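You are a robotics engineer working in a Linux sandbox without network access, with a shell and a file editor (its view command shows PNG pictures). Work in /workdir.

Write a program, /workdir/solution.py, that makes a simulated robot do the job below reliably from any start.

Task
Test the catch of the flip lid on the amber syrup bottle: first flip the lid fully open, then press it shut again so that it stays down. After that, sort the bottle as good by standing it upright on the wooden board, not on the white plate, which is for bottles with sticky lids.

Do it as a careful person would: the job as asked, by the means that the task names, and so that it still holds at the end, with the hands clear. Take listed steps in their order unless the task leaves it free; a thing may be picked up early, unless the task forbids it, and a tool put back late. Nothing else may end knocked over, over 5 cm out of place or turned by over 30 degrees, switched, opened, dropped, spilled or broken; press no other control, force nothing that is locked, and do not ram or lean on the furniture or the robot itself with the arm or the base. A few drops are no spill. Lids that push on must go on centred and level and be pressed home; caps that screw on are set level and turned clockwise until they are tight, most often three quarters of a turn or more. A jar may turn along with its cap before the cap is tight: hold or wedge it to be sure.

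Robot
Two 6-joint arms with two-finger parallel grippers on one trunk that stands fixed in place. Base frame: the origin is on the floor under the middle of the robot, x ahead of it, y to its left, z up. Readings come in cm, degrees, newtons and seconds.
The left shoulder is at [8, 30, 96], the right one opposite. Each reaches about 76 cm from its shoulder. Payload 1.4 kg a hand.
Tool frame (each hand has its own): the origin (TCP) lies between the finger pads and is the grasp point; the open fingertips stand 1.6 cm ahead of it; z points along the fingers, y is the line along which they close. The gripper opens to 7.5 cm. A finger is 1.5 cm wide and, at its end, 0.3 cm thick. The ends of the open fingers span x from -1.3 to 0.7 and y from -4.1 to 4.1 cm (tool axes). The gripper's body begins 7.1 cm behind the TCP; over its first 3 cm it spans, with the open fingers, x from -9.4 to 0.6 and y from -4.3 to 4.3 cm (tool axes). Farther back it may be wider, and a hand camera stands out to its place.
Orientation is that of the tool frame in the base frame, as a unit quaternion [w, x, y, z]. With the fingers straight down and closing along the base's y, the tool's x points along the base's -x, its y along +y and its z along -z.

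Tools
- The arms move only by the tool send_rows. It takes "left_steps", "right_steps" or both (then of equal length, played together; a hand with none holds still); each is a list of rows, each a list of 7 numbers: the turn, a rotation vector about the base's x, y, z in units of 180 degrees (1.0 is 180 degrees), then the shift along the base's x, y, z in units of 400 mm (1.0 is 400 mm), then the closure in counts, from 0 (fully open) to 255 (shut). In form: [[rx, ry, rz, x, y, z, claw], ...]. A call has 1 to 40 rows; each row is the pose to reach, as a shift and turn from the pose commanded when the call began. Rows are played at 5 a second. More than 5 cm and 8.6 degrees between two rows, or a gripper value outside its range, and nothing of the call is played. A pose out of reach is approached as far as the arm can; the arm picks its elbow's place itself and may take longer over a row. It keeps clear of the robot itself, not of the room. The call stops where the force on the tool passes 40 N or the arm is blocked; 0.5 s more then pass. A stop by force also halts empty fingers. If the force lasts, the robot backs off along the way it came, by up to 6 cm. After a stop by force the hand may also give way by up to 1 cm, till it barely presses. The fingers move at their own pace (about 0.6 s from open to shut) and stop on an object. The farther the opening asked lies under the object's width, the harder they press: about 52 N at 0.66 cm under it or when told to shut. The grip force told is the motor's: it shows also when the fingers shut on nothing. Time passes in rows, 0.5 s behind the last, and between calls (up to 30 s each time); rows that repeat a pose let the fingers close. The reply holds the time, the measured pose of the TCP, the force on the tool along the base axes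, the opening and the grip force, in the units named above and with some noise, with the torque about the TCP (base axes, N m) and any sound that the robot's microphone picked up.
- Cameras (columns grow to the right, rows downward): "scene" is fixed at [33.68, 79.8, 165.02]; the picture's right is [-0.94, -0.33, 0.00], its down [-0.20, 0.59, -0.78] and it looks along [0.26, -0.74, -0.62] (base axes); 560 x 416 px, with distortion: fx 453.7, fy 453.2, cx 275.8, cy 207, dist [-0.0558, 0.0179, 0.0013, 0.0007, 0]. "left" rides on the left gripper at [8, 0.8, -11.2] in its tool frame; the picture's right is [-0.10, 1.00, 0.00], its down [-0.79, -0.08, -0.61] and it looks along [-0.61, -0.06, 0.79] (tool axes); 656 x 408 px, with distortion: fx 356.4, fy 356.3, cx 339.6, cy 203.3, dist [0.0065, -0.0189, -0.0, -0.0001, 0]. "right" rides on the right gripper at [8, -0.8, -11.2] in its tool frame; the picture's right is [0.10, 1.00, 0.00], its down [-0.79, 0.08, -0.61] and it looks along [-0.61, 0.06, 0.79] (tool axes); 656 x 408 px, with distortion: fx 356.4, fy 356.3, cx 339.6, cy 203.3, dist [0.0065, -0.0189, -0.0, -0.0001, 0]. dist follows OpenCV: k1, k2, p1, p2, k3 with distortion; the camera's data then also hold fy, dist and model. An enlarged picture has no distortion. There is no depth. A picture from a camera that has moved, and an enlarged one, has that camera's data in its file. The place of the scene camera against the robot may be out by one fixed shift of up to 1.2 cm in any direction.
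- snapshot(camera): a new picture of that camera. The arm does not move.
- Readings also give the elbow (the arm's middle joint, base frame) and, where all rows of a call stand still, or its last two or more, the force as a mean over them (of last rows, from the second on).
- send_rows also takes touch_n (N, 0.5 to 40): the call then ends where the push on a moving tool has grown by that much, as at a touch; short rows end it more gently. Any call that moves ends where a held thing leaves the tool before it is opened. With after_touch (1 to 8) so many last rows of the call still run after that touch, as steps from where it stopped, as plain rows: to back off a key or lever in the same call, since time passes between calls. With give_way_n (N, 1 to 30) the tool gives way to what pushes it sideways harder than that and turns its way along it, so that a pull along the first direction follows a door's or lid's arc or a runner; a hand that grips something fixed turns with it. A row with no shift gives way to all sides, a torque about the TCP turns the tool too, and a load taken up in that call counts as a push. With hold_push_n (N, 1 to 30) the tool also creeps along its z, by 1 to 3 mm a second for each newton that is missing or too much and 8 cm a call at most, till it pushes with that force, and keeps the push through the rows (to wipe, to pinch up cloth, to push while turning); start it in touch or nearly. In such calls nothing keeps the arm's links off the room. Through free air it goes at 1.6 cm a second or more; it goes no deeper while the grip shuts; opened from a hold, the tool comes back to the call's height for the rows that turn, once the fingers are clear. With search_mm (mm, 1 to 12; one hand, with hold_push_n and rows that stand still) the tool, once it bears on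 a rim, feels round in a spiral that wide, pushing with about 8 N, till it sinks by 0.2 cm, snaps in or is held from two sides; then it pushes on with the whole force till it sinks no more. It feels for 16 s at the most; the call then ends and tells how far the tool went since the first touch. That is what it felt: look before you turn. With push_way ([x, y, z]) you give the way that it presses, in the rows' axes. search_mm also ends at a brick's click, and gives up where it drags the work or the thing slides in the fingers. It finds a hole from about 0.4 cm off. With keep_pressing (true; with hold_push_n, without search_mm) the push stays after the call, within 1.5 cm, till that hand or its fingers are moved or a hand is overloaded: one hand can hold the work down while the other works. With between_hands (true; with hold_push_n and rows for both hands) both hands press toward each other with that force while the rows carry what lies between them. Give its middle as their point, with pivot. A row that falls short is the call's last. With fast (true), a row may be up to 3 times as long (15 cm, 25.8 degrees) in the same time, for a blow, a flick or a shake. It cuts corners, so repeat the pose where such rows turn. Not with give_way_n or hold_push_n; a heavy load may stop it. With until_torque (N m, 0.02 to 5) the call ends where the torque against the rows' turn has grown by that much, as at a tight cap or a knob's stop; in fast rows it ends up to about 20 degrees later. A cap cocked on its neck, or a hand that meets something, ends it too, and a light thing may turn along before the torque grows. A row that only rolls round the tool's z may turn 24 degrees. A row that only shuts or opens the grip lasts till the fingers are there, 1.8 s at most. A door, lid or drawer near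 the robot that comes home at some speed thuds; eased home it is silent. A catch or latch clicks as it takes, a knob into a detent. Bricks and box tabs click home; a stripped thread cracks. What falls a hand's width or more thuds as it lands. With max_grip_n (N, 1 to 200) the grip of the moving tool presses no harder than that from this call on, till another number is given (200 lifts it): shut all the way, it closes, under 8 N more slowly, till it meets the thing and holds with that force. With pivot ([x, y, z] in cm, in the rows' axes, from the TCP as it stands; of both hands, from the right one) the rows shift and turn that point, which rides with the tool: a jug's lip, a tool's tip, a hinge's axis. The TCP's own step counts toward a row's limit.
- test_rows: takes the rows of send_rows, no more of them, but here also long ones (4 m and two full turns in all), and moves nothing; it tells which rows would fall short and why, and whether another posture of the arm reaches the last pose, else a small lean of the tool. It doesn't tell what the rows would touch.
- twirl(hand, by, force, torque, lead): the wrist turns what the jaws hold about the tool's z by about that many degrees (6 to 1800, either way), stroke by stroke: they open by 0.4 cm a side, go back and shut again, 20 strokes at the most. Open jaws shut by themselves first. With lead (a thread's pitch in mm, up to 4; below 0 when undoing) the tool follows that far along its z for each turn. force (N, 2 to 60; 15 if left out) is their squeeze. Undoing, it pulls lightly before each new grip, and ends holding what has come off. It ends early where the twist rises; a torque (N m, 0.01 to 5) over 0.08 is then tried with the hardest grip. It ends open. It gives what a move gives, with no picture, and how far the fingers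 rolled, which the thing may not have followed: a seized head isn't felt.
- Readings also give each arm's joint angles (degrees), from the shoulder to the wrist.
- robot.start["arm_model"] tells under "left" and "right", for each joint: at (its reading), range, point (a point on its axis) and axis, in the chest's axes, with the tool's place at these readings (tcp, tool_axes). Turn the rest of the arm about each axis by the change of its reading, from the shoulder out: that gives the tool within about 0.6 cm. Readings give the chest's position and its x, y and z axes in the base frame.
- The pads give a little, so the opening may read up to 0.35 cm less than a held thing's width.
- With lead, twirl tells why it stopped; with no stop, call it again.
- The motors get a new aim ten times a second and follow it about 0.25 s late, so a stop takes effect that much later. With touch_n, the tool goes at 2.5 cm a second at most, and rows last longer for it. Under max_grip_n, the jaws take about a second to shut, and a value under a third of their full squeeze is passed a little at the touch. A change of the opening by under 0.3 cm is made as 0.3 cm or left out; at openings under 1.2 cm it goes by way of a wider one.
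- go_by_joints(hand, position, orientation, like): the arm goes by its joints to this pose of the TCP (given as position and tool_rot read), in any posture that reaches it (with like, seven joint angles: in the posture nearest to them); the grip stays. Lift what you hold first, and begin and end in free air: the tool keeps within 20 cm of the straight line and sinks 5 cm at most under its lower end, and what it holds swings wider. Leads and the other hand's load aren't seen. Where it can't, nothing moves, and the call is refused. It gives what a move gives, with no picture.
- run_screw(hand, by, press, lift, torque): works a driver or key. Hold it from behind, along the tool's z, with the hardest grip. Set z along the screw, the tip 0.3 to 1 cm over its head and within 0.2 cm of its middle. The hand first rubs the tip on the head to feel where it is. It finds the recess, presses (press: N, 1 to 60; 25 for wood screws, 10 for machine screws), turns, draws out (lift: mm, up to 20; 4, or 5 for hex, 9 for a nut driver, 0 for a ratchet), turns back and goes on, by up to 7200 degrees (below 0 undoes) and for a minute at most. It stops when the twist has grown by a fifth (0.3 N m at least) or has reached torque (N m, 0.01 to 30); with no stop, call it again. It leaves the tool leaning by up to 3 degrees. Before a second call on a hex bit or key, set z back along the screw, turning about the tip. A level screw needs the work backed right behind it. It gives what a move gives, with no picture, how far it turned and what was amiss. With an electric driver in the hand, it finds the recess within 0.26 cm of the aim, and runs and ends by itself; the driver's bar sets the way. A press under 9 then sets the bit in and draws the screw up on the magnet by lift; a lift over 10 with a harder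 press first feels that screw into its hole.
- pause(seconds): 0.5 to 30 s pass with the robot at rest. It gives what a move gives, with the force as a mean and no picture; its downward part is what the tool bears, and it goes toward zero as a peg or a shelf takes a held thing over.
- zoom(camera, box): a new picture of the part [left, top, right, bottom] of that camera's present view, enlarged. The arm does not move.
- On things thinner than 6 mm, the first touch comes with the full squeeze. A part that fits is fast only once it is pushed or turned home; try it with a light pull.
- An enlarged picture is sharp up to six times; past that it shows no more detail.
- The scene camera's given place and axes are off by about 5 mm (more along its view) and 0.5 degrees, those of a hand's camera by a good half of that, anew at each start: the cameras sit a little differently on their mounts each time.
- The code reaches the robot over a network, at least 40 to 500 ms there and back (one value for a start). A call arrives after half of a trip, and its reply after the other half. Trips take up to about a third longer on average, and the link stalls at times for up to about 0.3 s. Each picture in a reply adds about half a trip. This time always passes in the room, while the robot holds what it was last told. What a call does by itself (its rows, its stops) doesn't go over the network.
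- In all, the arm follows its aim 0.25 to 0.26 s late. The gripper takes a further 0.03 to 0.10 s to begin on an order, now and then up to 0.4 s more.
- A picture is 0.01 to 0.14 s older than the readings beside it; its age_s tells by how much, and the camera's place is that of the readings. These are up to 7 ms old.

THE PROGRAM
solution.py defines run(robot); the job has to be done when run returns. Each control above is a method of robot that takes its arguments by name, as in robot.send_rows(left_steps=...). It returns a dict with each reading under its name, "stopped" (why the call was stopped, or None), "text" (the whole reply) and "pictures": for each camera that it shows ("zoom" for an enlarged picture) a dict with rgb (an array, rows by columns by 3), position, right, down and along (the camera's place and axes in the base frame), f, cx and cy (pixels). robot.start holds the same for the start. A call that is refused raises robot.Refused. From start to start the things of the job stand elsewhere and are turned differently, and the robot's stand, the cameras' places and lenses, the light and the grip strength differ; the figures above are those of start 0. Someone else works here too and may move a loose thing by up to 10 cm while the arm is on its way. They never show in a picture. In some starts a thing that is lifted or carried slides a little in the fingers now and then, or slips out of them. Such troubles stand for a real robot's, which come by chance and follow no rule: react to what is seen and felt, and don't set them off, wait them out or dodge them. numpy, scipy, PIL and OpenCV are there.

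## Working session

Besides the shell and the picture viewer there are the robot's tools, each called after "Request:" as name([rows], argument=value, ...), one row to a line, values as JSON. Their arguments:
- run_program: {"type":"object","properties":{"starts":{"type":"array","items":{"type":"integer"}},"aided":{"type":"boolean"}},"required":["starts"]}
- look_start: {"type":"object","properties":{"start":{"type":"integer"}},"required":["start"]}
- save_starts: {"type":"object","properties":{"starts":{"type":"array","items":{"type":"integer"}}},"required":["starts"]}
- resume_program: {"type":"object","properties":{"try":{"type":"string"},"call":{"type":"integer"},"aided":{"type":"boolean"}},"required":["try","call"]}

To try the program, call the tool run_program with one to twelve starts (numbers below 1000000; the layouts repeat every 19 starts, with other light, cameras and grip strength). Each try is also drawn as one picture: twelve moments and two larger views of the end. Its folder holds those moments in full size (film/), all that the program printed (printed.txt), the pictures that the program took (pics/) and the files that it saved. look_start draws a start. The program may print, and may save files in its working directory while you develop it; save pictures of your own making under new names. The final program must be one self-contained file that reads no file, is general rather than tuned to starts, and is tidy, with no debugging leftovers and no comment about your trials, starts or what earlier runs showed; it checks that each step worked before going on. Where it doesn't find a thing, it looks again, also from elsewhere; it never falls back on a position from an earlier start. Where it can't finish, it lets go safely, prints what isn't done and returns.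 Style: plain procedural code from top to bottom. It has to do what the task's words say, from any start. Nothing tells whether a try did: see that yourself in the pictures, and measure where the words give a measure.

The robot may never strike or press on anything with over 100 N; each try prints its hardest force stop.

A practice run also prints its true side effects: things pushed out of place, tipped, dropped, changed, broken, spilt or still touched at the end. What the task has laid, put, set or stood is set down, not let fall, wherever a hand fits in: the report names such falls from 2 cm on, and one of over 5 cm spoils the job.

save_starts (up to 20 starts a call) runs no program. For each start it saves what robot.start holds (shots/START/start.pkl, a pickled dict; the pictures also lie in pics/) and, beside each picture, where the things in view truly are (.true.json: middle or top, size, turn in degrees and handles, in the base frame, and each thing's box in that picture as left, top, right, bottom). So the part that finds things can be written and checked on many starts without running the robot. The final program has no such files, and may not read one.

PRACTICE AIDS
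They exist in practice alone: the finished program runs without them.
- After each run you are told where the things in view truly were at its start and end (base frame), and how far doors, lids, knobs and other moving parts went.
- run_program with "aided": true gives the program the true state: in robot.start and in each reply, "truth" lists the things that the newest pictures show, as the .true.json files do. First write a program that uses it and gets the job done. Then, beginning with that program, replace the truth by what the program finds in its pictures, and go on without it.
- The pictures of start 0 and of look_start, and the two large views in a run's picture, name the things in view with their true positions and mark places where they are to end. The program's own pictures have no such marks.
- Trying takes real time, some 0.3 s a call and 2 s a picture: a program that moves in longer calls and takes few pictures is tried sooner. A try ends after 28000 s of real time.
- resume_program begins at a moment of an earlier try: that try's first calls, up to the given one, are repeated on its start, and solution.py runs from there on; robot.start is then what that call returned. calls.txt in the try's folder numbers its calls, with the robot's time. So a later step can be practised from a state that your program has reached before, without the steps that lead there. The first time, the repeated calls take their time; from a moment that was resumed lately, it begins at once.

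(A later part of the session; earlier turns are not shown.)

View /workdir/w/a.png

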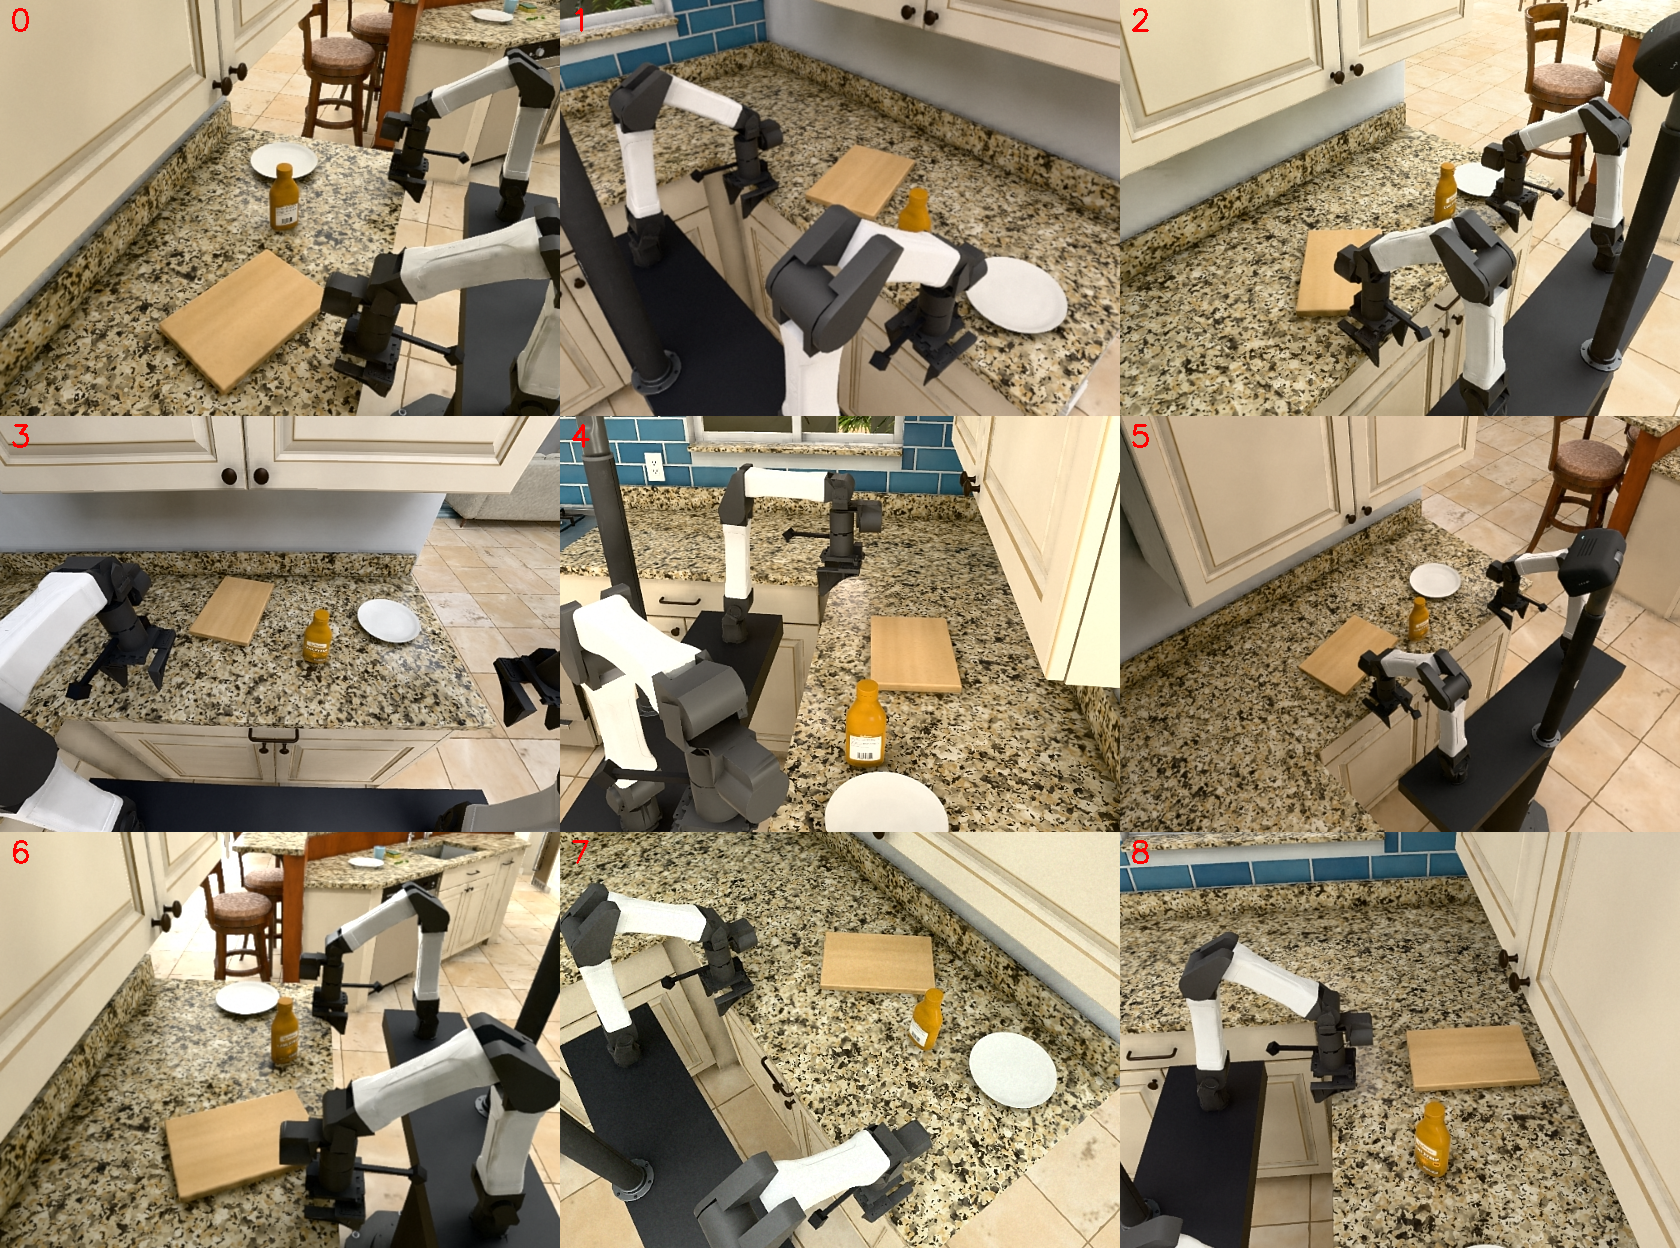

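View /workdir/w/b.png

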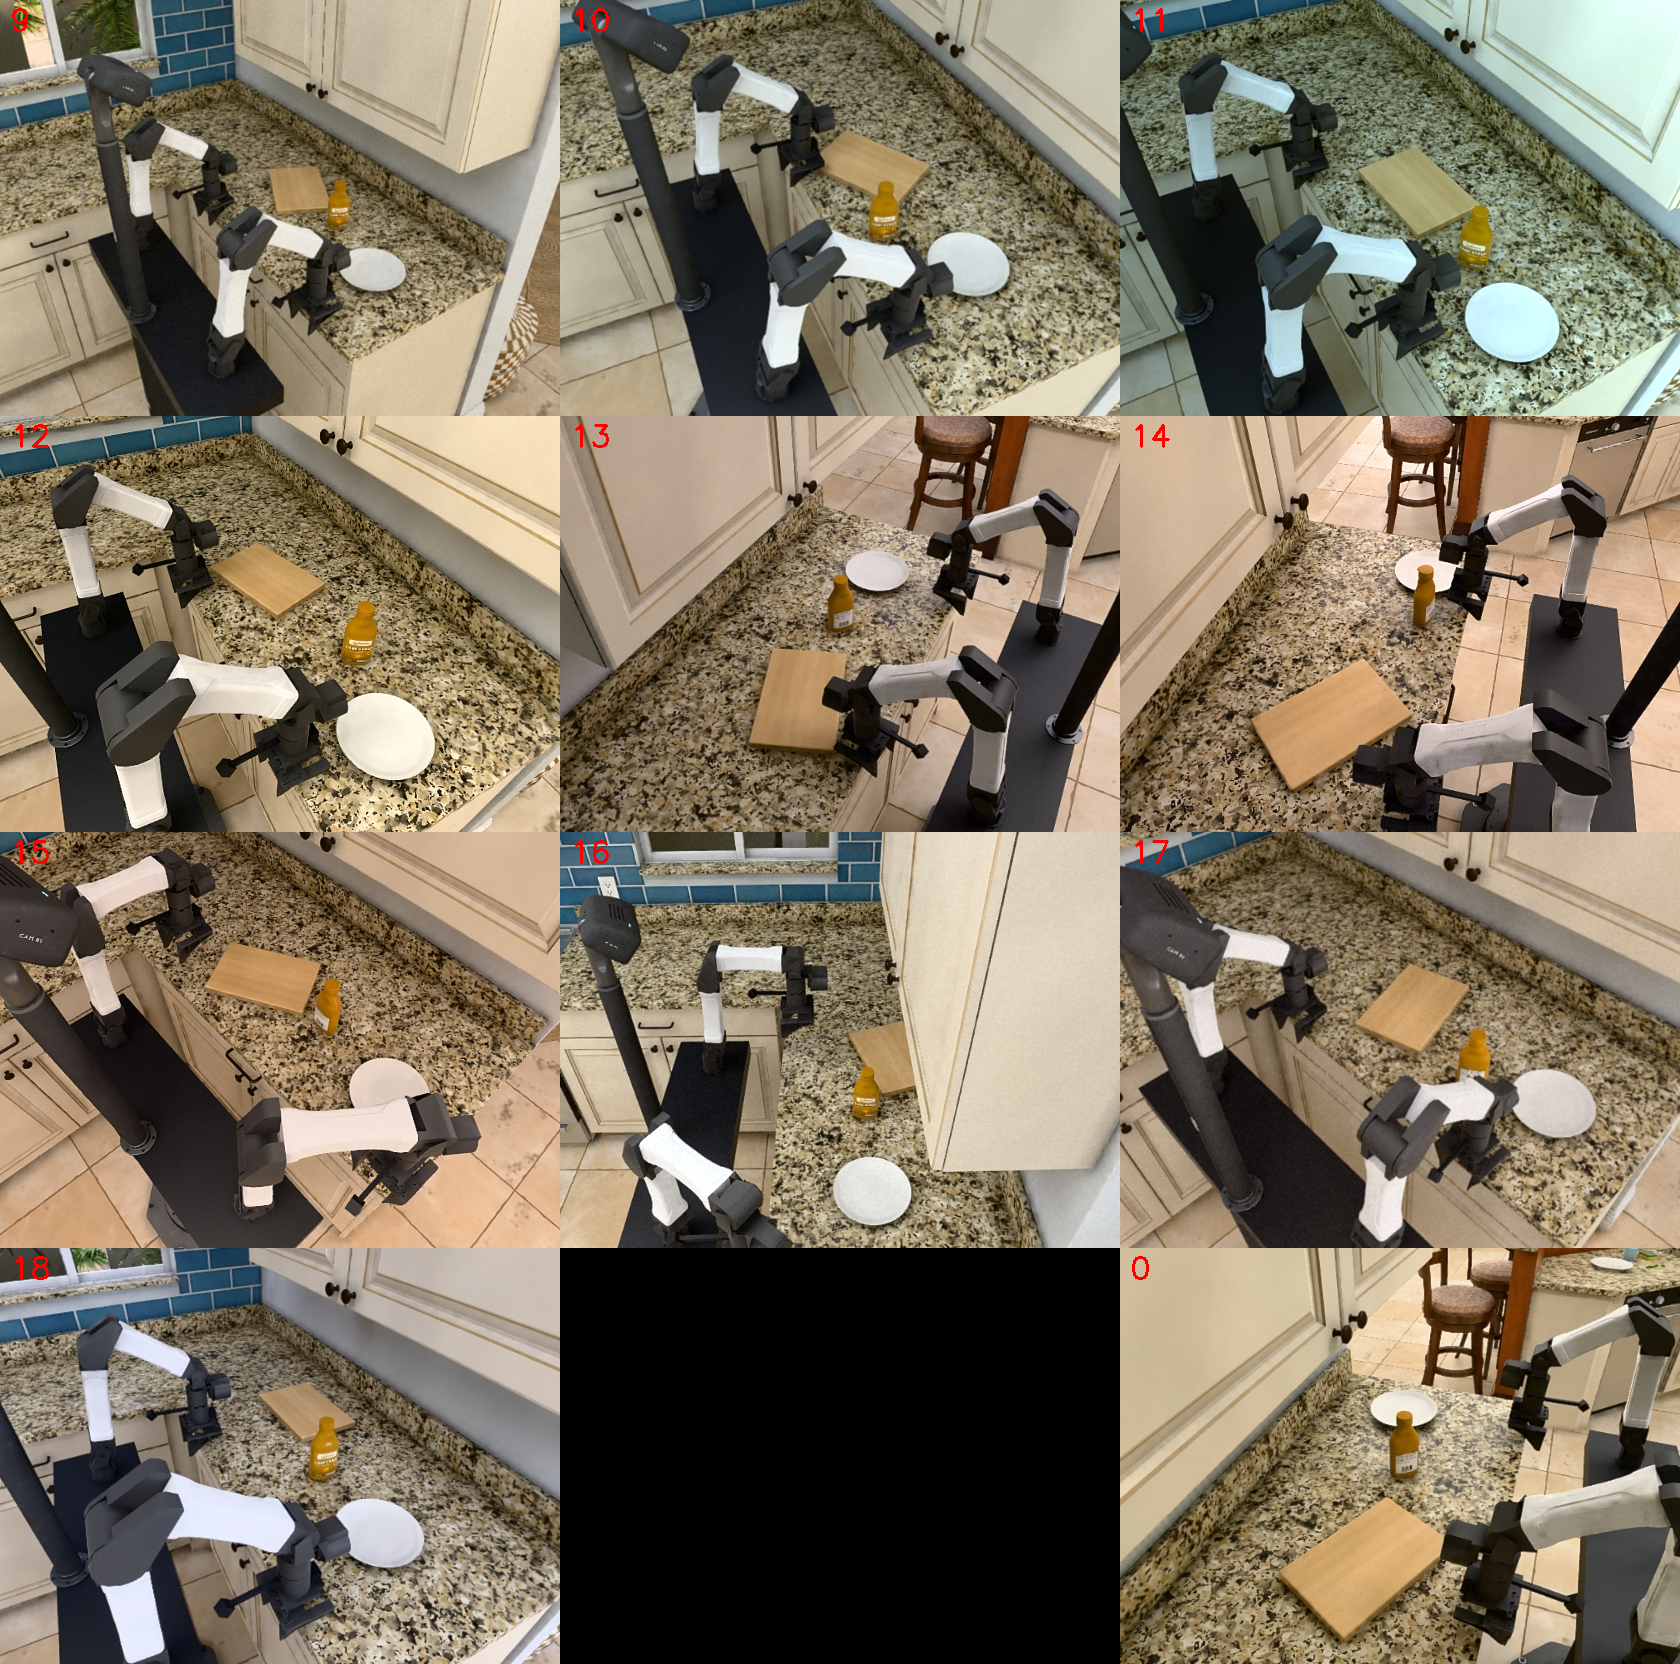

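```bash
cd /workdir; python3 -c "
import json,glob
for i in range(19):
    t=json.load(open(f'shots/{i}/pics/000_scene.true.json'))['things']
    print('--',i)
    for a in t:
        print('  ',{k:v for k,v in a.items() if k not in('moves','now','tilt')})
"
```

```text
-- 0
   {'name': 'cane syrup bottle flip lid', 'centre': [61.3, -3.2, 106.1], 'handles': [[62.6, -4.9, 105.8]], 'axis': [-0.79, -0.61, 0.0], 'pivot': [60.1, -1.7, 105.7], 'shut_open': [0.0, 150.0], 'box': [276, 163, 293, 174]}
   {'name': 'cane syrup bottle', 'centre': [61.3, -3.2, 97.3], 'size': [7.2, 4.6, 16.6], 'yaw': 38.0, 'foot_top_z': [89.0, 105.6], 'box': [269, 171, 299, 230]}
   {'name': 'cutting board', 'centre': [59.1, 26.1, 90.1], 'size': [30.0, 20.0, 2.2], 'yaw': -116.0, 'foot_top_z': [89.0, 91.2], 'box': [158, 250, 324, 395]}
   {'name': 'dish cabinet drawer', 'centre': [54.2, 7.5, 76.2], 'handles': [[33.6, 7.5, 78.0]], 'axis': [-1.0, 0.0, 0.0], 'shut_open': [0.0, 39.0]}
   {'name': 'side plate', 'centre': [70.0, -29.0, 90.0], 'size': [20.0, 19.7, 2.0], 'yaw': 0.0, 'foot_top_z': [89.0, 91.0], 'box': [251, 142, 318, 179]}
-- 1
   {'name': 'cane syrup bottle flip lid', 'centre': [50.7, -11.8, 106.1], 'handles': [[52.8, -11.6, 105.8]], 'axis': [0.11, -0.99, 0.0], 'pivot': [48.8, -12.0, 105.7], 'shut_open': [0.0, 150.0], 'box': [349, 188, 369, 202]}
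   {'name': 'cane syrup bottle', 'centre': [50.7, -11.8, 97.3], 'size': [7.2, 4.6, 16.6], 'yaw': 96.0, 'foot_top_z': [89.0, 105.6], 'box': [337, 196, 371, 233]}
   {'name': 'cutting board', 'centre': [63.1, 16.4, 90.1], 'size': [30.0, 20.0, 2.2], 'yaw': -159.0, 'foot_top_z': [89.0, 91.2], 'box': [245, 144, 355, 221]}
   {'name': 'side plate', 'centre': [57.1, -34.0, 90.0], 'size': [20.0, 19.7, 2.0], 'yaw': 0.0, 'foot_top_z': [89.0, 91.0], 'box': [405, 257, 508, 334]}
   {'name': 'dish cabinet drawer', 'centre': [59.2, 2.5, 76.2], 'handles': [[38.6, 2.5, 78.0]], 'axis': [-1.0, 0.0, 0.0], 'shut_open': [0.0, 39.0], 'box': [179, 187, 467, 421]}
-- 2
   {'name': 'cane syrup bottle flip lid', 'centre': [48.8, -16.1, 106.1], 'handles': [[46.7, -16.1, 105.8]], 'axis': [-0.01, 1.0, 0.0], 'pivot': [50.7, -16.1, 105.7], 'shut_open': [0.0, 150.0], 'box': [321, 162, 336, 172]}
   {'name': 'cane syrup bottle', 'centre': [48.8, -16.1, 97.3], 'size': [7.2, 4.6, 16.6], 'yaw': -90.0, 'foot_top_z': [89.0, 105.6], 'box': [314, 170, 337, 224]}
   {'name': 'cutting board', 'centre': [55.1, 18.7, 90.1], 'size': [30.0, 20.0, 2.2], 'yaw': 132.0, 'foot_top_z': [89.0, 91.2], 'box': [176, 229, 262, 317]}
   {'name': 'side plate', 'centre': [50.4, -39.0, 90.0], 'size': [20.0, 19.7, 2.0], 'yaw': 0.0, 'foot_top_z': [89.0, 91.0], 'box': [334, 162, 384, 196]}
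   {'name': 'dish cabinet drawer', 'centre': [54.2, -2.5, 76.2], 'handles': [[33.6, -2.5, 78.0]], 'axis': [-1.0, 0.0, 0.0], 'shut_open': [0.0, 39.0], 'box': [186, 208, 415, 420]}
-- 3
   {'name': 'cane syrup bottle flip lid', 'centre': [48.8, -8.9, 106.1], 'handles': [[46.7, -8.5, 105.8]], 'axis': [0.2, 0.98, 0.0], 'pivot': [50.7, -9.3, 105.7], 'shut_open': [0.0, 150.0], 'box': [314, 193, 330, 207]}
   {'name': 'cane syrup bottle', 'centre': [48.8, -8.9, 97.3], 'size': [7.2, 4.6, 16.6], 'yaw': -102.0, 'foot_top_z': [89.0, 105.6], 'box': [302, 200, 332, 248]}
   {'name': 'cutting board', 'centre': [68.7, 16.9, 90.1], 'size': [30.0, 20.0, 2.2], 'yaw': 167.0, 'foot_top_z': [89.0, 91.2], 'box': [188, 160, 274, 231]}
   {'name': 'dish cabinet drawer', 'centre': [49.2, 2.5, 76.2], 'handles': [[28.6, 2.5, 78.0]], 'axis': [-1.0, 0.0, 0.0], 'shut_open': [0.0, 39.0], 'box': [103, 306, 453, 325]}
   {'name': 'side plate', 'centre': [63.1, -34.0, 90.0], 'size': [20.0, 19.7, 2.0], 'yaw': 0.0, 'foot_top_z': [89.0, 91.0], 'box': [357, 183, 421, 226]}
-- 4
   {'name': 'cane syrup bottle flip lid', 'centre': [43.7, -14.4, 106.1], 'handles': [[43.6, -12.3, 105.8]], 'axis': [1.0, 0.06, 0.0], 'pivot': [43.8, -16.3, 105.7], 'shut_open': [0.0, 150.0], 'box': [297, 263, 319, 281]}
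   {'name': 'cane syrup bottle', 'centre': [43.7, -14.4, 97.3], 'size': [7.2, 4.6, 16.6], 'yaw': -177.0, 'foot_top_z': [89.0, 105.6], 'box': [285, 276, 326, 351]}
   {'name': 'cutting board', 'centre': [52.9, 22.0, 90.1], 'size': [30.0, 20.0, 2.2], 'yaw': 93.0, 'foot_top_z': [89.0, 91.2], 'box': [311, 200, 401, 277]}
   {'name': 'side plate', 'centre': [48.1, -29.0, 90.0], 'size': [20.0, 19.7, 2.0], 'yaw': 0.0, 'foot_top_z': [89.0, 91.0], 'box': [264, 355, 389, 421]}
   {'name': 'dish cabinet drawer', 'centre': [49.2, 7.5, 76.2], 'handles': [[28.6, 7.5, 78.0]], 'axis': [-1.0, 0.0, 0.0], 'shut_open': [0.0, 39.0]}
-- 5
   {'name': 'cane syrup bottle flip lid', 'centre': [50.0, 1.3, 106.1], 'handles': [[47.9, 1.6, 105.8]], 'axis': [0.16, 0.99, 0.0], 'pivot': [51.9, 1.0, 105.7], 'shut_open': [0.0, 150.0], 'box': [294, 181, 306, 190]}
   {'name': 'cane syrup bottle', 'centre': [50.0, 1.3, 97.3], 'size': [7.2, 4.6, 16.6], 'yaw': -99.0, 'foot_top_z': [89.0, 105.6], 'box': [288, 187, 309, 225]}
   {'name': 'cutting board', 'centre': [59.7, 24.8, 90.1], 'size': [30.0, 20.0, 2.2], 'yaw': -79.0, 'foot_top_z': [89.0, 91.2], 'box': [178, 199, 278, 282]}
   {'name': 'side plate', 'centre': [65.0, -23.1, 90.0], 'size': [20.0, 19.7, 2.0], 'yaw': 0.0, 'foot_top_z': [89.0, 91.0], 'box': [290, 147, 340, 181]}
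   {'name': 'dish cabinet drawer', 'centre': [59.2, 2.5, 76.2], 'handles': [[38.6, 2.5, 78.0]], 'axis': [-1.0, 0.0, 0.0], 'shut_open': [0.0, 39.0], 'box': [197, 192, 394, 350]}
-- 6
   {'name': 'cane syrup bottle flip lid', 'centre': [46.7, -11.4, 106.1], 'handles': [[45.4, -9.7, 105.8]], 'axis': [0.8, 0.6, 0.0], 'pivot': [47.8, -12.9, 105.7], 'shut_open': [0.0, 150.0], 'box': [277, 164, 293, 176]}
   {'name': 'cane syrup bottle', 'centre': [46.7, -11.4, 97.3], 'size': [7.2, 4.6, 16.6], 'yaw': -143.0, 'foot_top_z': [89.0, 105.6], 'box': [271, 172, 298, 232]}
   {'name': 'cutting board', 'centre': [53.1, 17.6, 90.1], 'size': [30.0, 20.0, 2.2], 'yaw': 24.0, 'foot_top_z': [89.0, 91.2], 'box': [164, 257, 320, 371]}
   {'name': 'side plate', 'centre': [60.0, -38.5, 90.0], 'size': [20.0, 19.7, 2.0], 'yaw': 0.0, 'foot_top_z': [89.0, 91.0], 'box': [216, 149, 279, 182]}
   {'name': 'dish cabinet drawer', 'centre': [54.2, 2.5, 76.2], 'handles': [[33.6, 2.5, 78.0]], 'axis': [-1.0, 0.0, 0.0], 'shut_open': [0.0, 39.0]}
-- 7
   {'name': 'cane syrup bottle flip lid', 'centre': [66.4, -10.0, 106.1], 'handles': [[68.5, -10.1, 105.8]], 'axis': [-0.04, -1.0, 0.0], 'pivot': [64.5, -9.9, 105.7], 'shut_open': [0.0, 150.0], 'box': [365, 156, 384, 173]}
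   {'name': 'cane syrup bottle', 'centre': [66.4, -10.0, 97.3], 'size': [7.2, 4.6, 16.6], 'yaw': 88.0, 'foot_top_z': [89.0, 105.6], 'box': [348, 164, 383, 219]}
   {'name': 'cutting board', 'centre': [73.1, 15.3, 90.1], 'size': [30.0, 20.0, 2.2], 'yaw': -39.0, 'foot_top_z': [89.0, 91.2], 'box': [260, 100, 375, 163]}
   {'name': 'dish cabinet drawer', 'centre': [54.2, 7.5, 76.2], 'handles': [[33.6, 7.5, 78.0]], 'axis': [-1.0, 0.0, 0.0], 'shut_open': [0.0, 39.0], 'box': [172, 176, 344, 410]}
-- 8
   {'name': 'cane syrup bottle flip lid', 'centre': [54.0, 5.2, 106.1], 'handles': [[52.4, 3.8, 105.8]], 'axis': [-0.66, 0.75, 0.0], 'pivot': [55.4, 6.5, 105.7], 'shut_open': [0.0, 150.0], 'box': [304, 270, 326, 288]}
   {'name': 'cane syrup bottle', 'centre': [54.0, 5.2, 97.3], 'size': [7.2, 4.6, 16.6], 'yaw': -48.0, 'foot_top_z': [89.0, 105.6], 'box': [294, 281, 330, 345]}
   {'name': 'cutting board', 'centre': [68.2, 35.1, 90.1], 'size': [30.0, 20.0, 2.2], 'yaw': -1.0, 'foot_top_z': [89.0, 91.2], 'box': [286, 193, 420, 260]}
   {'name': 'side plate', 'centre': [60.0, -23.7, 90.0], 'size': [20.0, 19.7, 2.0], 'yaw': 0.0, 'foot_top_z': [89.0, 91.0], 'box': [337, 412, 395, 421]}
   {'name': 'dish cabinet drawer', 'centre': [54.2, 2.5, 76.2], 'handles': [[33.6, 2.5, 78.0]], 'axis': [-1.0, 0.0, 0.0], 'shut_open': [0.0, 39.0]}
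-- 9
   {'name': 'cane syrup bottle flip lid', 'centre': [66.3, -0.1, 106.1], 'handles': [[65.3, -1.9, 105.8]], 'axis': [-0.88, 0.48, 0.0], 'pivot': [67.2, 1.6, 105.7], 'shut_open': [0.0, 150.0], 'box': [335, 180, 346, 188]}
   {'name': 'cane syrup bottle', 'centre': [66.3, -0.1, 97.3], 'size': [7.2, 4.6, 16.6], 'yaw': -29.0, 'foot_top_z': [89.0, 105.6], 'box': [326, 186, 350, 230]}
   {'name': 'cutting board', 'centre': [68.0, 25.8, 90.1], 'size': [30.0, 20.0, 2.2], 'yaw': 64.0, 'foot_top_z': [89.0, 91.2], 'box': [268, 166, 329, 214]}
   {'name': 'side plate', 'centre': [60.0, -25.1, 90.0], 'size': [20.0, 19.7, 2.0], 'yaw': 0.0, 'foot_top_z': [89.0, 91.0], 'box': [340, 247, 406, 291]}
   {'name': 'dish cabinet drawer', 'centre': [54.2, 7.5, 76.2], 'handles': [[33.6, 7.5, 78.0]], 'axis': [-1.0, 0.0, 0.0], 'shut_open': [0.0, 39.0], 'box': [191, 196, 348, 386]}
-- 10
   {'name': 'cane syrup bottle flip lid', 'centre': [45.5, -2.6, 106.1], 'handles': [[44.8, -4.6, 105.8]], 'axis': [-0.94, 0.34, 0.0], 'pivot': [46.1, -0.8, 105.7], 'shut_open': [0.0, 150.0], 'box': [318, 181, 334, 195]}
   {'name': 'cane syrup bottle', 'centre': [45.5, -2.6, 97.3], 'size': [7.2, 4.6, 16.6], 'yaw': -20.0, 'foot_top_z': [89.0, 105.6], 'box': [308, 190, 339, 240]}
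   {'name': 'cutting board', 'centre': [53.9, 22.4, 90.1], 'size': [30.0, 20.0, 2.2], 'yaw': -58.0, 'foot_top_z': [89.0, 91.2], 'box': [256, 130, 369, 205]}
   {'name': 'side plate', 'centre': [60.0, -20.7, 90.0], 'size': [20.0, 19.7, 2.0], 'yaw': 0.0, 'foot_top_z': [89.0, 91.0], 'box': [367, 232, 450, 296]}
   {'name': 'dish cabinet drawer', 'centre': [54.2, 2.5, 76.2], 'handles': [[33.6, 2.5, 78.0]], 'axis': [-1.0, 0.0, 0.0], 'shut_open': [0.0, 39.0], 'box': [225, 164, 375, 421]}
-- 11
   {'name': 'cane syrup bottle flip lid', 'centre': [57.9, -20.5, 106.1], 'handles': [[56.3, -21.9, 105.8]], 'axis': [-0.65, 0.76, 0.0], 'pivot': [59.3, -19.3, 105.7], 'shut_open': [0.0, 150.0], 'box': [351, 205, 369, 220]}
   {'name': 'cane syrup bottle', 'centre': [57.9, -20.5, 97.3], 'size': [7.2, 4.6, 16.6], 'yaw': -49.0, 'foot_top_z': [89.0, 105.6], 'box': [338, 214, 373, 271]}
   {'name': 'cutting board', 'centre': [58.6, 7.6, 90.1], 'size': [30.0, 20.0, 2.2], 'yaw': -85.0, 'foot_top_z': [89.0, 91.2], 'box': [238, 147, 359, 239]}
   {'name': 'side plate', 'centre': [55.3, -39.0, 90.0], 'size': [20.0, 19.7, 2.0], 'yaw': 0.0, 'foot_top_z': [89.0, 91.0], 'box': [345, 283, 439, 362]}
   {'name': 'dish cabinet drawer', 'centre': [54.2, -2.5, 76.2], 'handles': [[33.6, -2.5, 78.0]], 'axis': [-1.0, 0.0, 0.0], 'shut_open': [0.0, 39.0], 'box': [182, 182, 334, 421]}
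-- 12
   {'name': 'cane syrup bottle flip lid', 'centre': [62.3, -13.5, 106.1], 'handles': [[61.2, -15.3, 105.8]], 'axis': [-0.85, 0.52, 0.0], 'pivot': [63.3, -11.9, 105.7], 'shut_open': [0.0, 150.0], 'box': [357, 185, 375, 200]}
   {'name': 'cane syrup bottle', 'centre': [62.3, -13.5, 97.3], 'size': [7.2, 4.6, 16.6], 'yaw': -31.0, 'foot_top_z': [89.0, 105.6], 'box': [341, 194, 377, 249]}
   {'name': 'cutting board', 'centre': [56.6, 24.5, 90.1], 'size': [30.0, 20.0, 2.2], 'yaw': 107.0, 'foot_top_z': [89.0, 91.2], 'box': [210, 127, 326, 204]}
   {'name': 'side plate', 'centre': [55.0, -34.0, 90.0], 'size': [20.0, 19.7, 2.0], 'yaw': 0.0, 'foot_top_z': [89.0, 91.0], 'box': [336, 277, 435, 365]}
   {'name': 'dish cabinet drawer', 'centre': [54.2, 2.5, 76.2], 'handles': [[33.6, 2.5, 78.0]], 'axis': [-1.0, 0.0, 0.0], 'shut_open': [0.0, 39.0], 'box': [191, 184, 322, 424]}
-- 13
   {'name': 'cane syrup bottle flip lid', 'centre': [59.2, -3.2, 106.1], 'handles': [[60.8, -4.5, 105.8]], 'axis': [-0.64, -0.77, 0.0], 'pivot': [57.7, -2.0, 105.7], 'shut_open': [0.0, 150.0], 'box': [273, 159, 288, 171]}
   {'name': 'cane syrup bottle', 'centre': [59.2, -3.2, 97.3], 'size': [7.2, 4.6, 16.6], 'yaw': 50.0, 'foot_top_z': [89.0, 105.6], 'box': [268, 167, 294, 217]}
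   {'name': 'cutting board', 'centre': [55.7, 24.4, 90.1], 'size': [30.0, 20.0, 2.2], 'yaw': -68.0, 'foot_top_z': [89.0, 91.2], 'box': [188, 232, 287, 338]}
   {'name': 'side plate', 'centre': [60.0, -29.2, 90.0], 'size': [20.0, 19.7, 2.0], 'yaw': 0.0, 'foot_top_z': [89.0, 91.0], 'box': [286, 135, 349, 175]}
   {'name': 'dish cabinet drawer', 'centre': [54.2, -2.5, 76.2], 'handles': [[33.6, -2.5, 78.0]], 'axis': [-1.0, 0.0, 0.0], 'shut_open': [0.0, 39.0], 'box': [267, 177, 402, 421]}
-- 14
   {'name': 'cane syrup bottle flip lid', 'centre': [45.4, -20.5, 106.1], 'handles': [[47.5, -20.9, 105.8]], 'axis': [-0.2, -0.98, 0.0], 'pivot': [43.5, -20.1, 105.7], 'shut_open': [0.0, 150.0], 'box': [297, 149, 313, 161]}
   {'name': 'cane syrup bottle', 'centre': [45.4, -20.5, 97.3], 'size': [7.2, 4.6, 16.6], 'yaw': 79.0, 'foot_top_z': [89.0, 105.6], 'box': [293, 158, 315, 211]}
   {'name': 'cutting board', 'centre': [57.5, 16.5, 90.1], 'size': [30.0, 20.0, 2.2], 'yaw': -128.0, 'foot_top_z': [89.0, 91.2], 'box': [130, 243, 293, 378]}
   {'name': 'side plate', 'centre': [48.3, -39.0, 90.0], 'size': [20.0, 19.7, 2.0], 'yaw': 0.0, 'foot_top_z': [89.0, 91.0], 'box': [275, 134, 340, 176]}
   {'name': 'dish cabinet drawer', 'centre': [54.2, -2.5, 76.2], 'handles': [[33.6, -2.5, 78.0]], 'axis': [-1.0, 0.0, 0.0], 'shut_open': [0.0, 39.0], 'box': [322, 268, 335, 308]}
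-- 15
   {'name': 'cane syrup bottle flip lid', 'centre': [51.9, -8.2, 106.1], 'handles': [[54.0, -8.4, 105.8]], 'axis': [-0.1, -0.99, 0.0], 'pivot': [50.0, -8.0, 105.7], 'shut_open': [0.0, 150.0], 'box': [324, 147, 340, 160]}
   {'name': 'cane syrup bottle', 'centre': [51.9, -8.2, 97.3], 'size': [7.2, 4.6, 16.6], 'yaw': 84.0, 'foot_top_z': [89.0, 105.6], 'box': [314, 154, 341, 203]}
   {'name': 'cutting board', 'centre': [50.4, 16.1, 90.1], 'size': [30.0, 20.0, 2.2], 'yaw': 120.0, 'foot_top_z': [89.0, 91.2], 'box': [205, 110, 320, 184]}
   {'name': 'side plate', 'centre': [48.2, -34.0, 90.0], 'size': [20.0, 19.7, 2.0], 'yaw': 0.0, 'foot_top_z': [89.0, 91.0], 'box': [349, 225, 430, 276]}
   {'name': 'dish cabinet drawer', 'centre': [49.2, 2.5, 76.2], 'handles': [[28.6, 2.5, 78.0]], 'axis': [-1.0, 0.0, 0.0], 'shut_open': [0.0, 39.0], 'box': [157, 139, 377, 366]}
-- 16
   {'name': 'cane syrup bottle flip lid', 'centre': [54.9, 6.2, 106.1], 'handles': [[54.7, 4.1, 105.8]], 'axis': [-1.0, 0.09, 0.0], 'pivot': [55.1, 8.1, 105.7], 'shut_open': [0.0, 150.0], 'box': [301, 235, 314, 247]}
   {'name': 'cane syrup bottle', 'centre': [54.9, 6.2, 97.3], 'size': [7.2, 4.6, 16.6], 'yaw': -5.0, 'foot_top_z': [89.0, 105.6], 'box': [293, 243, 319, 287]}
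   {'name': 'cutting board', 'centre': [65.3, 29.6, 90.1], 'size': [30.0, 20.0, 2.2], 'yaw': -72.0, 'foot_top_z': [89.0, 91.2], 'box': [289, 190, 356, 265]}
   {'name': 'dish cabinet drawer', 'centre': [49.2, 7.5, 76.2], 'handles': [[28.6, 7.5, 78.0]], 'axis': [-1.0, 0.0, 0.0], 'shut_open': [0.0, 39.0]}
   {'name': 'side plate', 'centre': [55.0, -20.9, 90.0], 'size': [20.0, 19.7, 2.0], 'yaw': 0.0, 'foot_top_z': [89.0, 91.0], 'box': [273, 325, 352, 393]}
-- 17
   {'name': 'cane syrup bottle flip lid', 'centre': [51.5, -16.3, 106.1], 'handles': [[53.2, -15.1, 105.8]], 'axis': [0.57, -0.82, 0.0], 'pivot': [49.9, -17.4, 105.7], 'shut_open': [0.0, 150.0], 'box': [350, 197, 367, 212]}
   {'name': 'cane syrup bottle', 'centre': [51.5, -16.3, 97.3], 'size': [7.2, 4.6, 16.6], 'yaw': 125.0, 'foot_top_z': [89.0, 105.6], 'box': [335, 207, 370, 251]}
   {'name': 'cutting board', 'centre': [61.1, 12.3, 90.1], 'size': [30.0, 20.0, 2.2], 'yaw': 15.0, 'foot_top_z': [89.0, 91.2], 'box': [235, 132, 349, 223]}
   {'name': 'side plate', 'centre': [60.0, -34.2, 90.0], 'size': [20.0, 19.7, 2.0], 'yaw': 0.0, 'foot_top_z': [89.0, 91.0], 'box': [392, 238, 476, 305]}
   {'name': 'dish cabinet drawer', 'centre': [54.2, -2.5, 76.2], 'handles': [[33.6, -2.5, 78.0]], 'axis': [-1.0, 0.0, 0.0], 'shut_open': [0.0, 39.0], 'box': [160, 189, 434, 420]}
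-- 18
   {'name': 'cane syrup bottle flip lid', 'centre': [59.7, 0.6, 106.1], 'handles': [[59.4, -1.5, 105.8]], 'axis': [-0.99, 0.15, 0.0], 'pivot': [60.0, 2.5, 105.7], 'shut_open': [0.0, 150.0], 'box': [319, 168, 335, 180]}
   {'name': 'cane syrup bottle', 'centre': [59.7, 0.6, 97.3], 'size': [7.2, 4.6, 16.6], 'yaw': -8.0, 'foot_top_z': [89.0, 105.6], 'box': [309, 176, 338, 232]}
   {'name': 'cutting board', 'centre': [71.0, 30.4, 90.1], 'size': [30.0, 20.0, 2.2], 'yaw': 92.0, 'foot_top_z': [89.0, 91.2], 'box': [259, 135, 355, 195]}
   {'name': 'side plate', 'centre': [60.0, -23.1, 90.0], 'size': [20.0, 19.7, 2.0], 'yaw': 0.0, 'foot_top_z': [89.0, 91.0], 'box': [336, 251, 424, 320]}
   {'name': 'dish cabinet drawer', 'centre': [54.2, 2.5, 76.2], 'handles': [[33.6, 2.5, 78.0]], 'axis': [-1.0, 0.0, 0.0], 'shut_open': [0.0, 39.0], 'box': [197, 201, 321, 423]}
```

```bash
mkdir -p /workdir/dev && cd /workdir/dev && cat > base.py <<'EOF'
import numpy as np
import cv2
from scipy.optimize import least_squares
from scipy.spatial.transform import Rotation as Rot

UP = np.array([0.0, 0.0, 1.0])

def unit(v):
    v = np.asarray(v, float)
    return v / np.linalg.norm(v)

def turn(axis, degrees):
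    return Rot.from_rotvec(unit(axis) * np.radians(degrees)).as_matrix()

def pose(reply, hand):
    w, x, y, z = reply[hand + "_tool_rot"]
    return np.array(reply[hand + "_position"], float), Rot.from_quat([x, y, z, w]).as_matrix()

def tool_axes(heading, pitch, roll=0.0):
    """fingers pointing along heading, pitch degrees below level"""
    down = np.array([[-1.0, 0, 0], [0, 1, 0], [0, 0, -1]])
    return turn(UP, heading) @ turn([0, 1, 0], pitch - 90) @ down @ turn(UP, roll)

def fk(start, hand, q, frames=False):
    m = start["arm_model"][hand]
    R, t = np.eye(3), np.zeros(3)
    pts = []
    for i in range(7):
        pts.append(R @ np.array(m["point"][i]) + t)
        if i == 2:
            continue
        Ri = cv2.Rodrigues(unit(m["axis"][i]) * np.radians(q[i] - m["at"][i]))[0]
        p = np.array(m["point"][i])
        t = t + R @ (p - Ri @ p)
        R = R @ Ri
    c = np.array(start["chest position"])
    if frames:
        return np.array(pts) + c
    return R @ np.array(m["tcp"]) + t + c, R @ np.array(m["tool_axes"]).T

def ik(start, hand, p, R, q0=None):
    m = start["arm_model"][hand]
    idx = [0, 1, 3, 4, 5, 6]
    rng = np.array(m["range"])[idx]
    q0 = np.array(m["at"] if q0 is None else q0, float)
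    def full(x):
        q = np.zeros(7); q[idx] = x
        return q
    def res(x):
        pp, RR = fk(start, hand, full(x))
        return np.r_[pp - p, 20 * cv2.Rodrigues(RR @ R.T)[0].ravel()]
    s = least_squares(res, np.clip(q0[idx], rng[:, 0] + 1, rng[:, 1] - 1), bounds=(rng[:, 0], rng[:, 1]), max_nfev=60, x_scale=10)
    margin = min((s.x - rng[:, 0]).min(), (rng[:, 1] - s.x).min())
    return full(s.x), np.linalg.norm(s.fun), margin

class Bot:
    def __init__(s, robot):
        s.r = robot; s.last = robot.start; s.claw = {"left": 0, "right": 0}
    def path(s, hand, poses, claw=None, step=3.0, astep=7.0, hold=0, **kw):
        p0, R0 = pose(s.last, hand)
        if claw is not None: s.claw[hand] = claw
        seq = []
        pa, Ra = p0, R0
        for p, R in poses:
            rv = Rot.from_matrix(R @ Ra.T).as_rotvec()
            n = int(max(1, np.ceil(np.linalg.norm(p - pa) / step), np.ceil(np.degrees(np.linalg.norm(rv)) / astep)))
            for k in range(1, n + 1):
                seq.append((pa + (p - pa) * k / n, Rot.from_rotvec(rv * k / n).as_matrix() @ Ra))
            pa, Ra = p, R
        seq += [seq[-1]] * hold
        while seq:
            part, seq = seq[:40], seq[40:]
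            rows = [[*(Rot.from_matrix(R @ R0.T).as_rotvec() / np.pi), *((p - p0) / 40), s.claw[hand]] for p, R in part]
            s.last = s.r.send_rows(**{hand + "_steps": [[float(v) for v in r] for r in rows]}, **kw)
            p0, R0 = part[-1]
            if s.last["stopped"]:
                print("STOP", s.last["stopped"]); break
        return s.last
    def go(s, hand, p, R, **kw):
        return s.path(hand, [(np.array(p, float), R)], **kw)
EOF
cat > e1.py <<'EOF'
import pickle
def run(robot):
    b = Bot(robot)
    T = {t["name"]: t for t in robot.start["truth"]}
    c = np.array(T["cane syrup bottle flip lid"]["centre"])
    log = []
    def keep(r):
        log.append(r); return r
    p, R = pose(b.last, "right")
    r = keep(b.go("right", p + [-3, 0, 22], R))
    print(r["text"]); print(r.keys(), r["pictures"].keys())
    hd = np.degrees(np.arctan2(c[1] + 30, c[0] - 6))
    for pitch, back in ((90, 8), (60, 4), (40, 3)):
        R = tool_axes(hd, pitch)
        h = np.array([np.cos(np.radians(hd)), np.sin(np.radians(hd)), 0])
        tgt = c + np.array([0, 0, 5.0]) - h * back
        print(ik(robot.start, "right", tgt, R))
        r = keep(b.go("right", tgt, R))
        print(tgt, pose(r, "right")[0], r["right_joint angles"], r["pictures"].keys())
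        r = keep(robot.snapshot(camera="right"))
        t = [t for t in r["truth"] if "lid" in t["name"]]
        print(t)
        if t and "box" in t[0]:
            l, u, rr, d = t[0]["box"]
            cx, cy = (l + rr) / 2, (u + d) / 2
            r = keep(robot.zoom(camera="right", box=[int(cx - 80), int(cy - 60), int(cx + 80), int(cy + 60)]))
    r = keep(robot.zoom(camera="scene", box=[250, 150, 320, 240]))
    r = keep(robot.zoom(camera="scene", box=[310, 240, 480, 400]))
    print(r["text"])
    pickle.dump(log, open("log.pkl", "wb"))
EOF
cat base.py e1.py > ../solution.py
```

```text
(no output)
```

Request:
run_program(starts=[0], aided=true)

```text
start 0: the program ran to its end; ended at 9 s after 9 calls; force stops 0; side effects: none; picture: runs/002_start0/film.png
truly, at the start (base frame, cm): cane syrup bottle flip lid middle [61.3, -3.2, 106.1], turned to -0.0 degrees (shut 0.0, open 150.0); cane syrup bottle middle [61.3, -3.2, 97.3], turned 38.0 degrees; cutting board middle [59.1, 26.1, 90.1], turned -116.0 degrees; dish cabinet drawer middle [54.2, 7.5, 76.2], slid to 0.0 (shut 0.0, open 39.0); side plate middle [70.0, -29.0, 90.0], turned 0.0 degrees
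truly, at the end (base frame, cm): cane syrup bottle flip lid middle [61.3, -3.2, 106.1], turned to -0.0 degrees (shut 0.0, open 150.0); cane syrup bottle middle [61.3, -3.2, 97.3], turned 38.0 degrees; cutting board middle [59.1, 26.1, 90.1], turned -116.0 degrees; side plate middle [70.0, -29.0, 90.0], turned 0.0 degrees; dish cabinet drawer middle [54.2, 7.5, 76.2], slid to 0.0 (shut 0.0, open 39.0)
truly, parts that move: cane syrup bottle flip lid turns from 0 (shut) to 150 (open) degrees: -0 at the start, -0 to -0 on the way, -0 at the end; dish cabinet drawer slides from 0 (shut) to 390 (open) mm: 0 at the start, 0 to 0 on the way, 0 at the end
]
right hand out of reach, approached as far as the arm can: row 6 (row 6: joint 4 at its end (1 is at the shoulder); short by 1.8 cm and 0.0 degrees)
right joints allow a turn about the tool's z of: [70.0, -70.0]
chest position: [-0.0, 0.01, 96.0]
chest axes: [[1.0, 0.0, 0.0], [0.0, 1.0, 0.0], [0.0, 0.0, 1.0]]
dict_keys(['stopped', 'text', 'time', 'left_position', 'left_tool_rot', 'left_ft_force', 'left_ft_torque', 'left_finger_gap', 'left_finger_force', 'left_joint angles', 'left_elbow', 'right_position', 'right_tool_rot', 'right_ft_force', 'right_ft_torque', 'right_finger_gap', 'right_finger_force', 'right_joint angles', 'right_elbow', 'right hand out of reach, approached as far as the arm can', "right joints allow a turn about the tool's z of", 'chest position', 'chest axes', 'truth', 'pictures']) dict_keys([])
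(array([ 2.58468117e+01,  4.71179116e+01,  0.00000000e+00,  1.88103130e+01,
        8.80000000e+01,  9.00021797e+01, -1.35989100e-02]), np.float64(11.854576009336682), np.float64(1.4068746168049984e-12))
[ 54.1008678   -6.68891036 111.1       ] [ 28.74 -29.45 103.2 ] [1.0, 1.3, 0.0, 91.5, 87.7, 89.6, 0.4] dict_keys([])
[{'name': 'cane syrup bottle flip lid', 'centre': [61.3, -3.2, 106.1], 'handles': [[62.6, -4.9, 105.8]], 'moves': 'turns', 'axis': [-0.79, -0.61, 0.0], 'pivot': [60.1, -1.7, 105.7], 'now': -0.0, 'shut_open': [0.0, 150.0]}]
(array([ 2.58457149e+01,  4.98593222e+01,  0.00000000e+00,  1.37463981e+01,
        7.34848453e+01,  8.99982072e+01, -1.22330340e-02]), np.float64(5.843350455577834), np.float64(11.746398103450321))
[ 57.7004339   -4.94445518 111.1       ] [ 39.81 -20.17 106.17] [15.2, 21.0, 0.0, 59.6, 87.8, 89.2, 5.1] dict_keys([])
[{'name': 'cane syrup bottle flip lid', 'centre': [61.3, -3.2, 106.1], 'handles': [[62.6, -4.9, 105.8]], 'moves': 'turns', 'axis': [-0.79, -0.61, 0.0], 'pivot': [60.1, -1.7, 105.7], 'now': -0.0, 'shut_open': [0.0, 150.0]}]
(array([ 2.58448751e+01,  5.03400416e+01,  0.00000000e+00,  1.37464874e+01,
        6.38421719e+01,  8.99957060e+01, -1.13015968e-02]), np.float64(0.9331194103361545), np.float64(11.746487412831017))
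[ 58.60032542  -4.50834139 111.1       ] [ 53.04  -9.31 108.87] [23.5, 46.1, 0.0, 17.3, 79.1, 90.0, 3.2] dict_keys([])
[{'name': 'cane syrup bottle flip lid', 'centre': [61.3, -3.2, 106.1], 'handles': [[62.6, -4.9, 105.8]], 'moves': 'turns', 'axis': [-0.79, -0.61, 0.0], 'pivot': [60.1, -1.7, 105.7], 'now': -0.0, 'shut_open': [0.0, 150.0]}]
2.53 times; it has an f, cx and cy of its own
```

```bash
cd /workdir; ls -R runs/002_start0 | head -40; cat runs/002_start0/calls.txt; cd dev; cat > ws.py <<'EOF'
from base import *
import pickle
st=pickle.load(open('../shots/0/start.pkl','rb'))
for z in (96,100,104,106,110,115):
  for pitch in (90,75,60,45,30,15,0,-15):
    ok=[]
    for r in range(20,82,2):
        q,e,m=ik(st,'right',np.array([6+r,-30,z]),tool_axes(0,pitch))
        if e<0.05 and m>3: ok.append(r)
    print(z,pitch,(ok[0],ok[-1]) if ok else None,end='; ')
  print()
EOF
python3 ws.py
```

```text
runs/002_start0:
calls.txt
film
film.png
log.pkl
pics
printed.txt
solution.py

runs/002_start0/film:
00_0s.png
01_0s.png
02_0s.png
03_5s.png
04_5s.png
05_5s.png
06_5s.png
07_5s.png
08_5s.png
09_9s.png
10_9s.png
11_9s.png

runs/002_start0/pics:
000_left.json
000_left.png
000_right.json
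000_right.png
000_scene.json
000_scene.png
003_right.json
003_right.png
006_right.json
006_right.png
008_right.json
008_right.png
009_zoom.json
009_zoom.png
010_zoom.json
010_zoom.png
1 1.9 s send_rows
2 2.9 s send_rows
3 3.1 s snapshot
4 5.3 s send_rows
5 5.5 s snapshot
6 7.8 s send_rows
7 8.1 s snapshot
8 8.5 s zoom
9 8.9 s zoom
96 90 (20, 38); 96 75 (20, 48); 96 60 (20, 56); 96 45 (20, 62); 96 30 (20, 68); 96 15 (22, 74); 96 0 (36, 76); 96 -15 (60, 76); 
100 90 (20, 32); 100 75 (20, 46); 100 60 (20, 54); 100 45 (20, 60); 100 30 (20, 68); 100 15 (20, 72); 100 0 (32, 76); 100 -15 (54, 76); 
104 90 None; 104 75 (20, 40); 104 60 (20, 50); 104 45 (20, 58); 104 30 (20, 66); 104 15 (20, 72); 104 0 (24, 76); 104 -15 (36, 76); 
106 90 None; 106 75 (20, 36); 106 60 (20, 48); 106 45 (20, 56); 106 30 (20, 64); 106 15 (20, 70); 106 0 (22, 74); 106 -15 (32, 76); 
110 90 None; 110 75 None; 110 60 (20, 44); 110 45 (20, 54); 110 30 (20, 62); 110 15 (20, 68); 110 0 (20, 74); 110 -15 (24, 76); 
115 90 None; 115 75 None; 115 60 (28, 32); 115 45 (20, 48); 115 30 (20, 58); 115 15 (20, 66); 115 0 (20, 72); 115 -15 (22, 74); 
```

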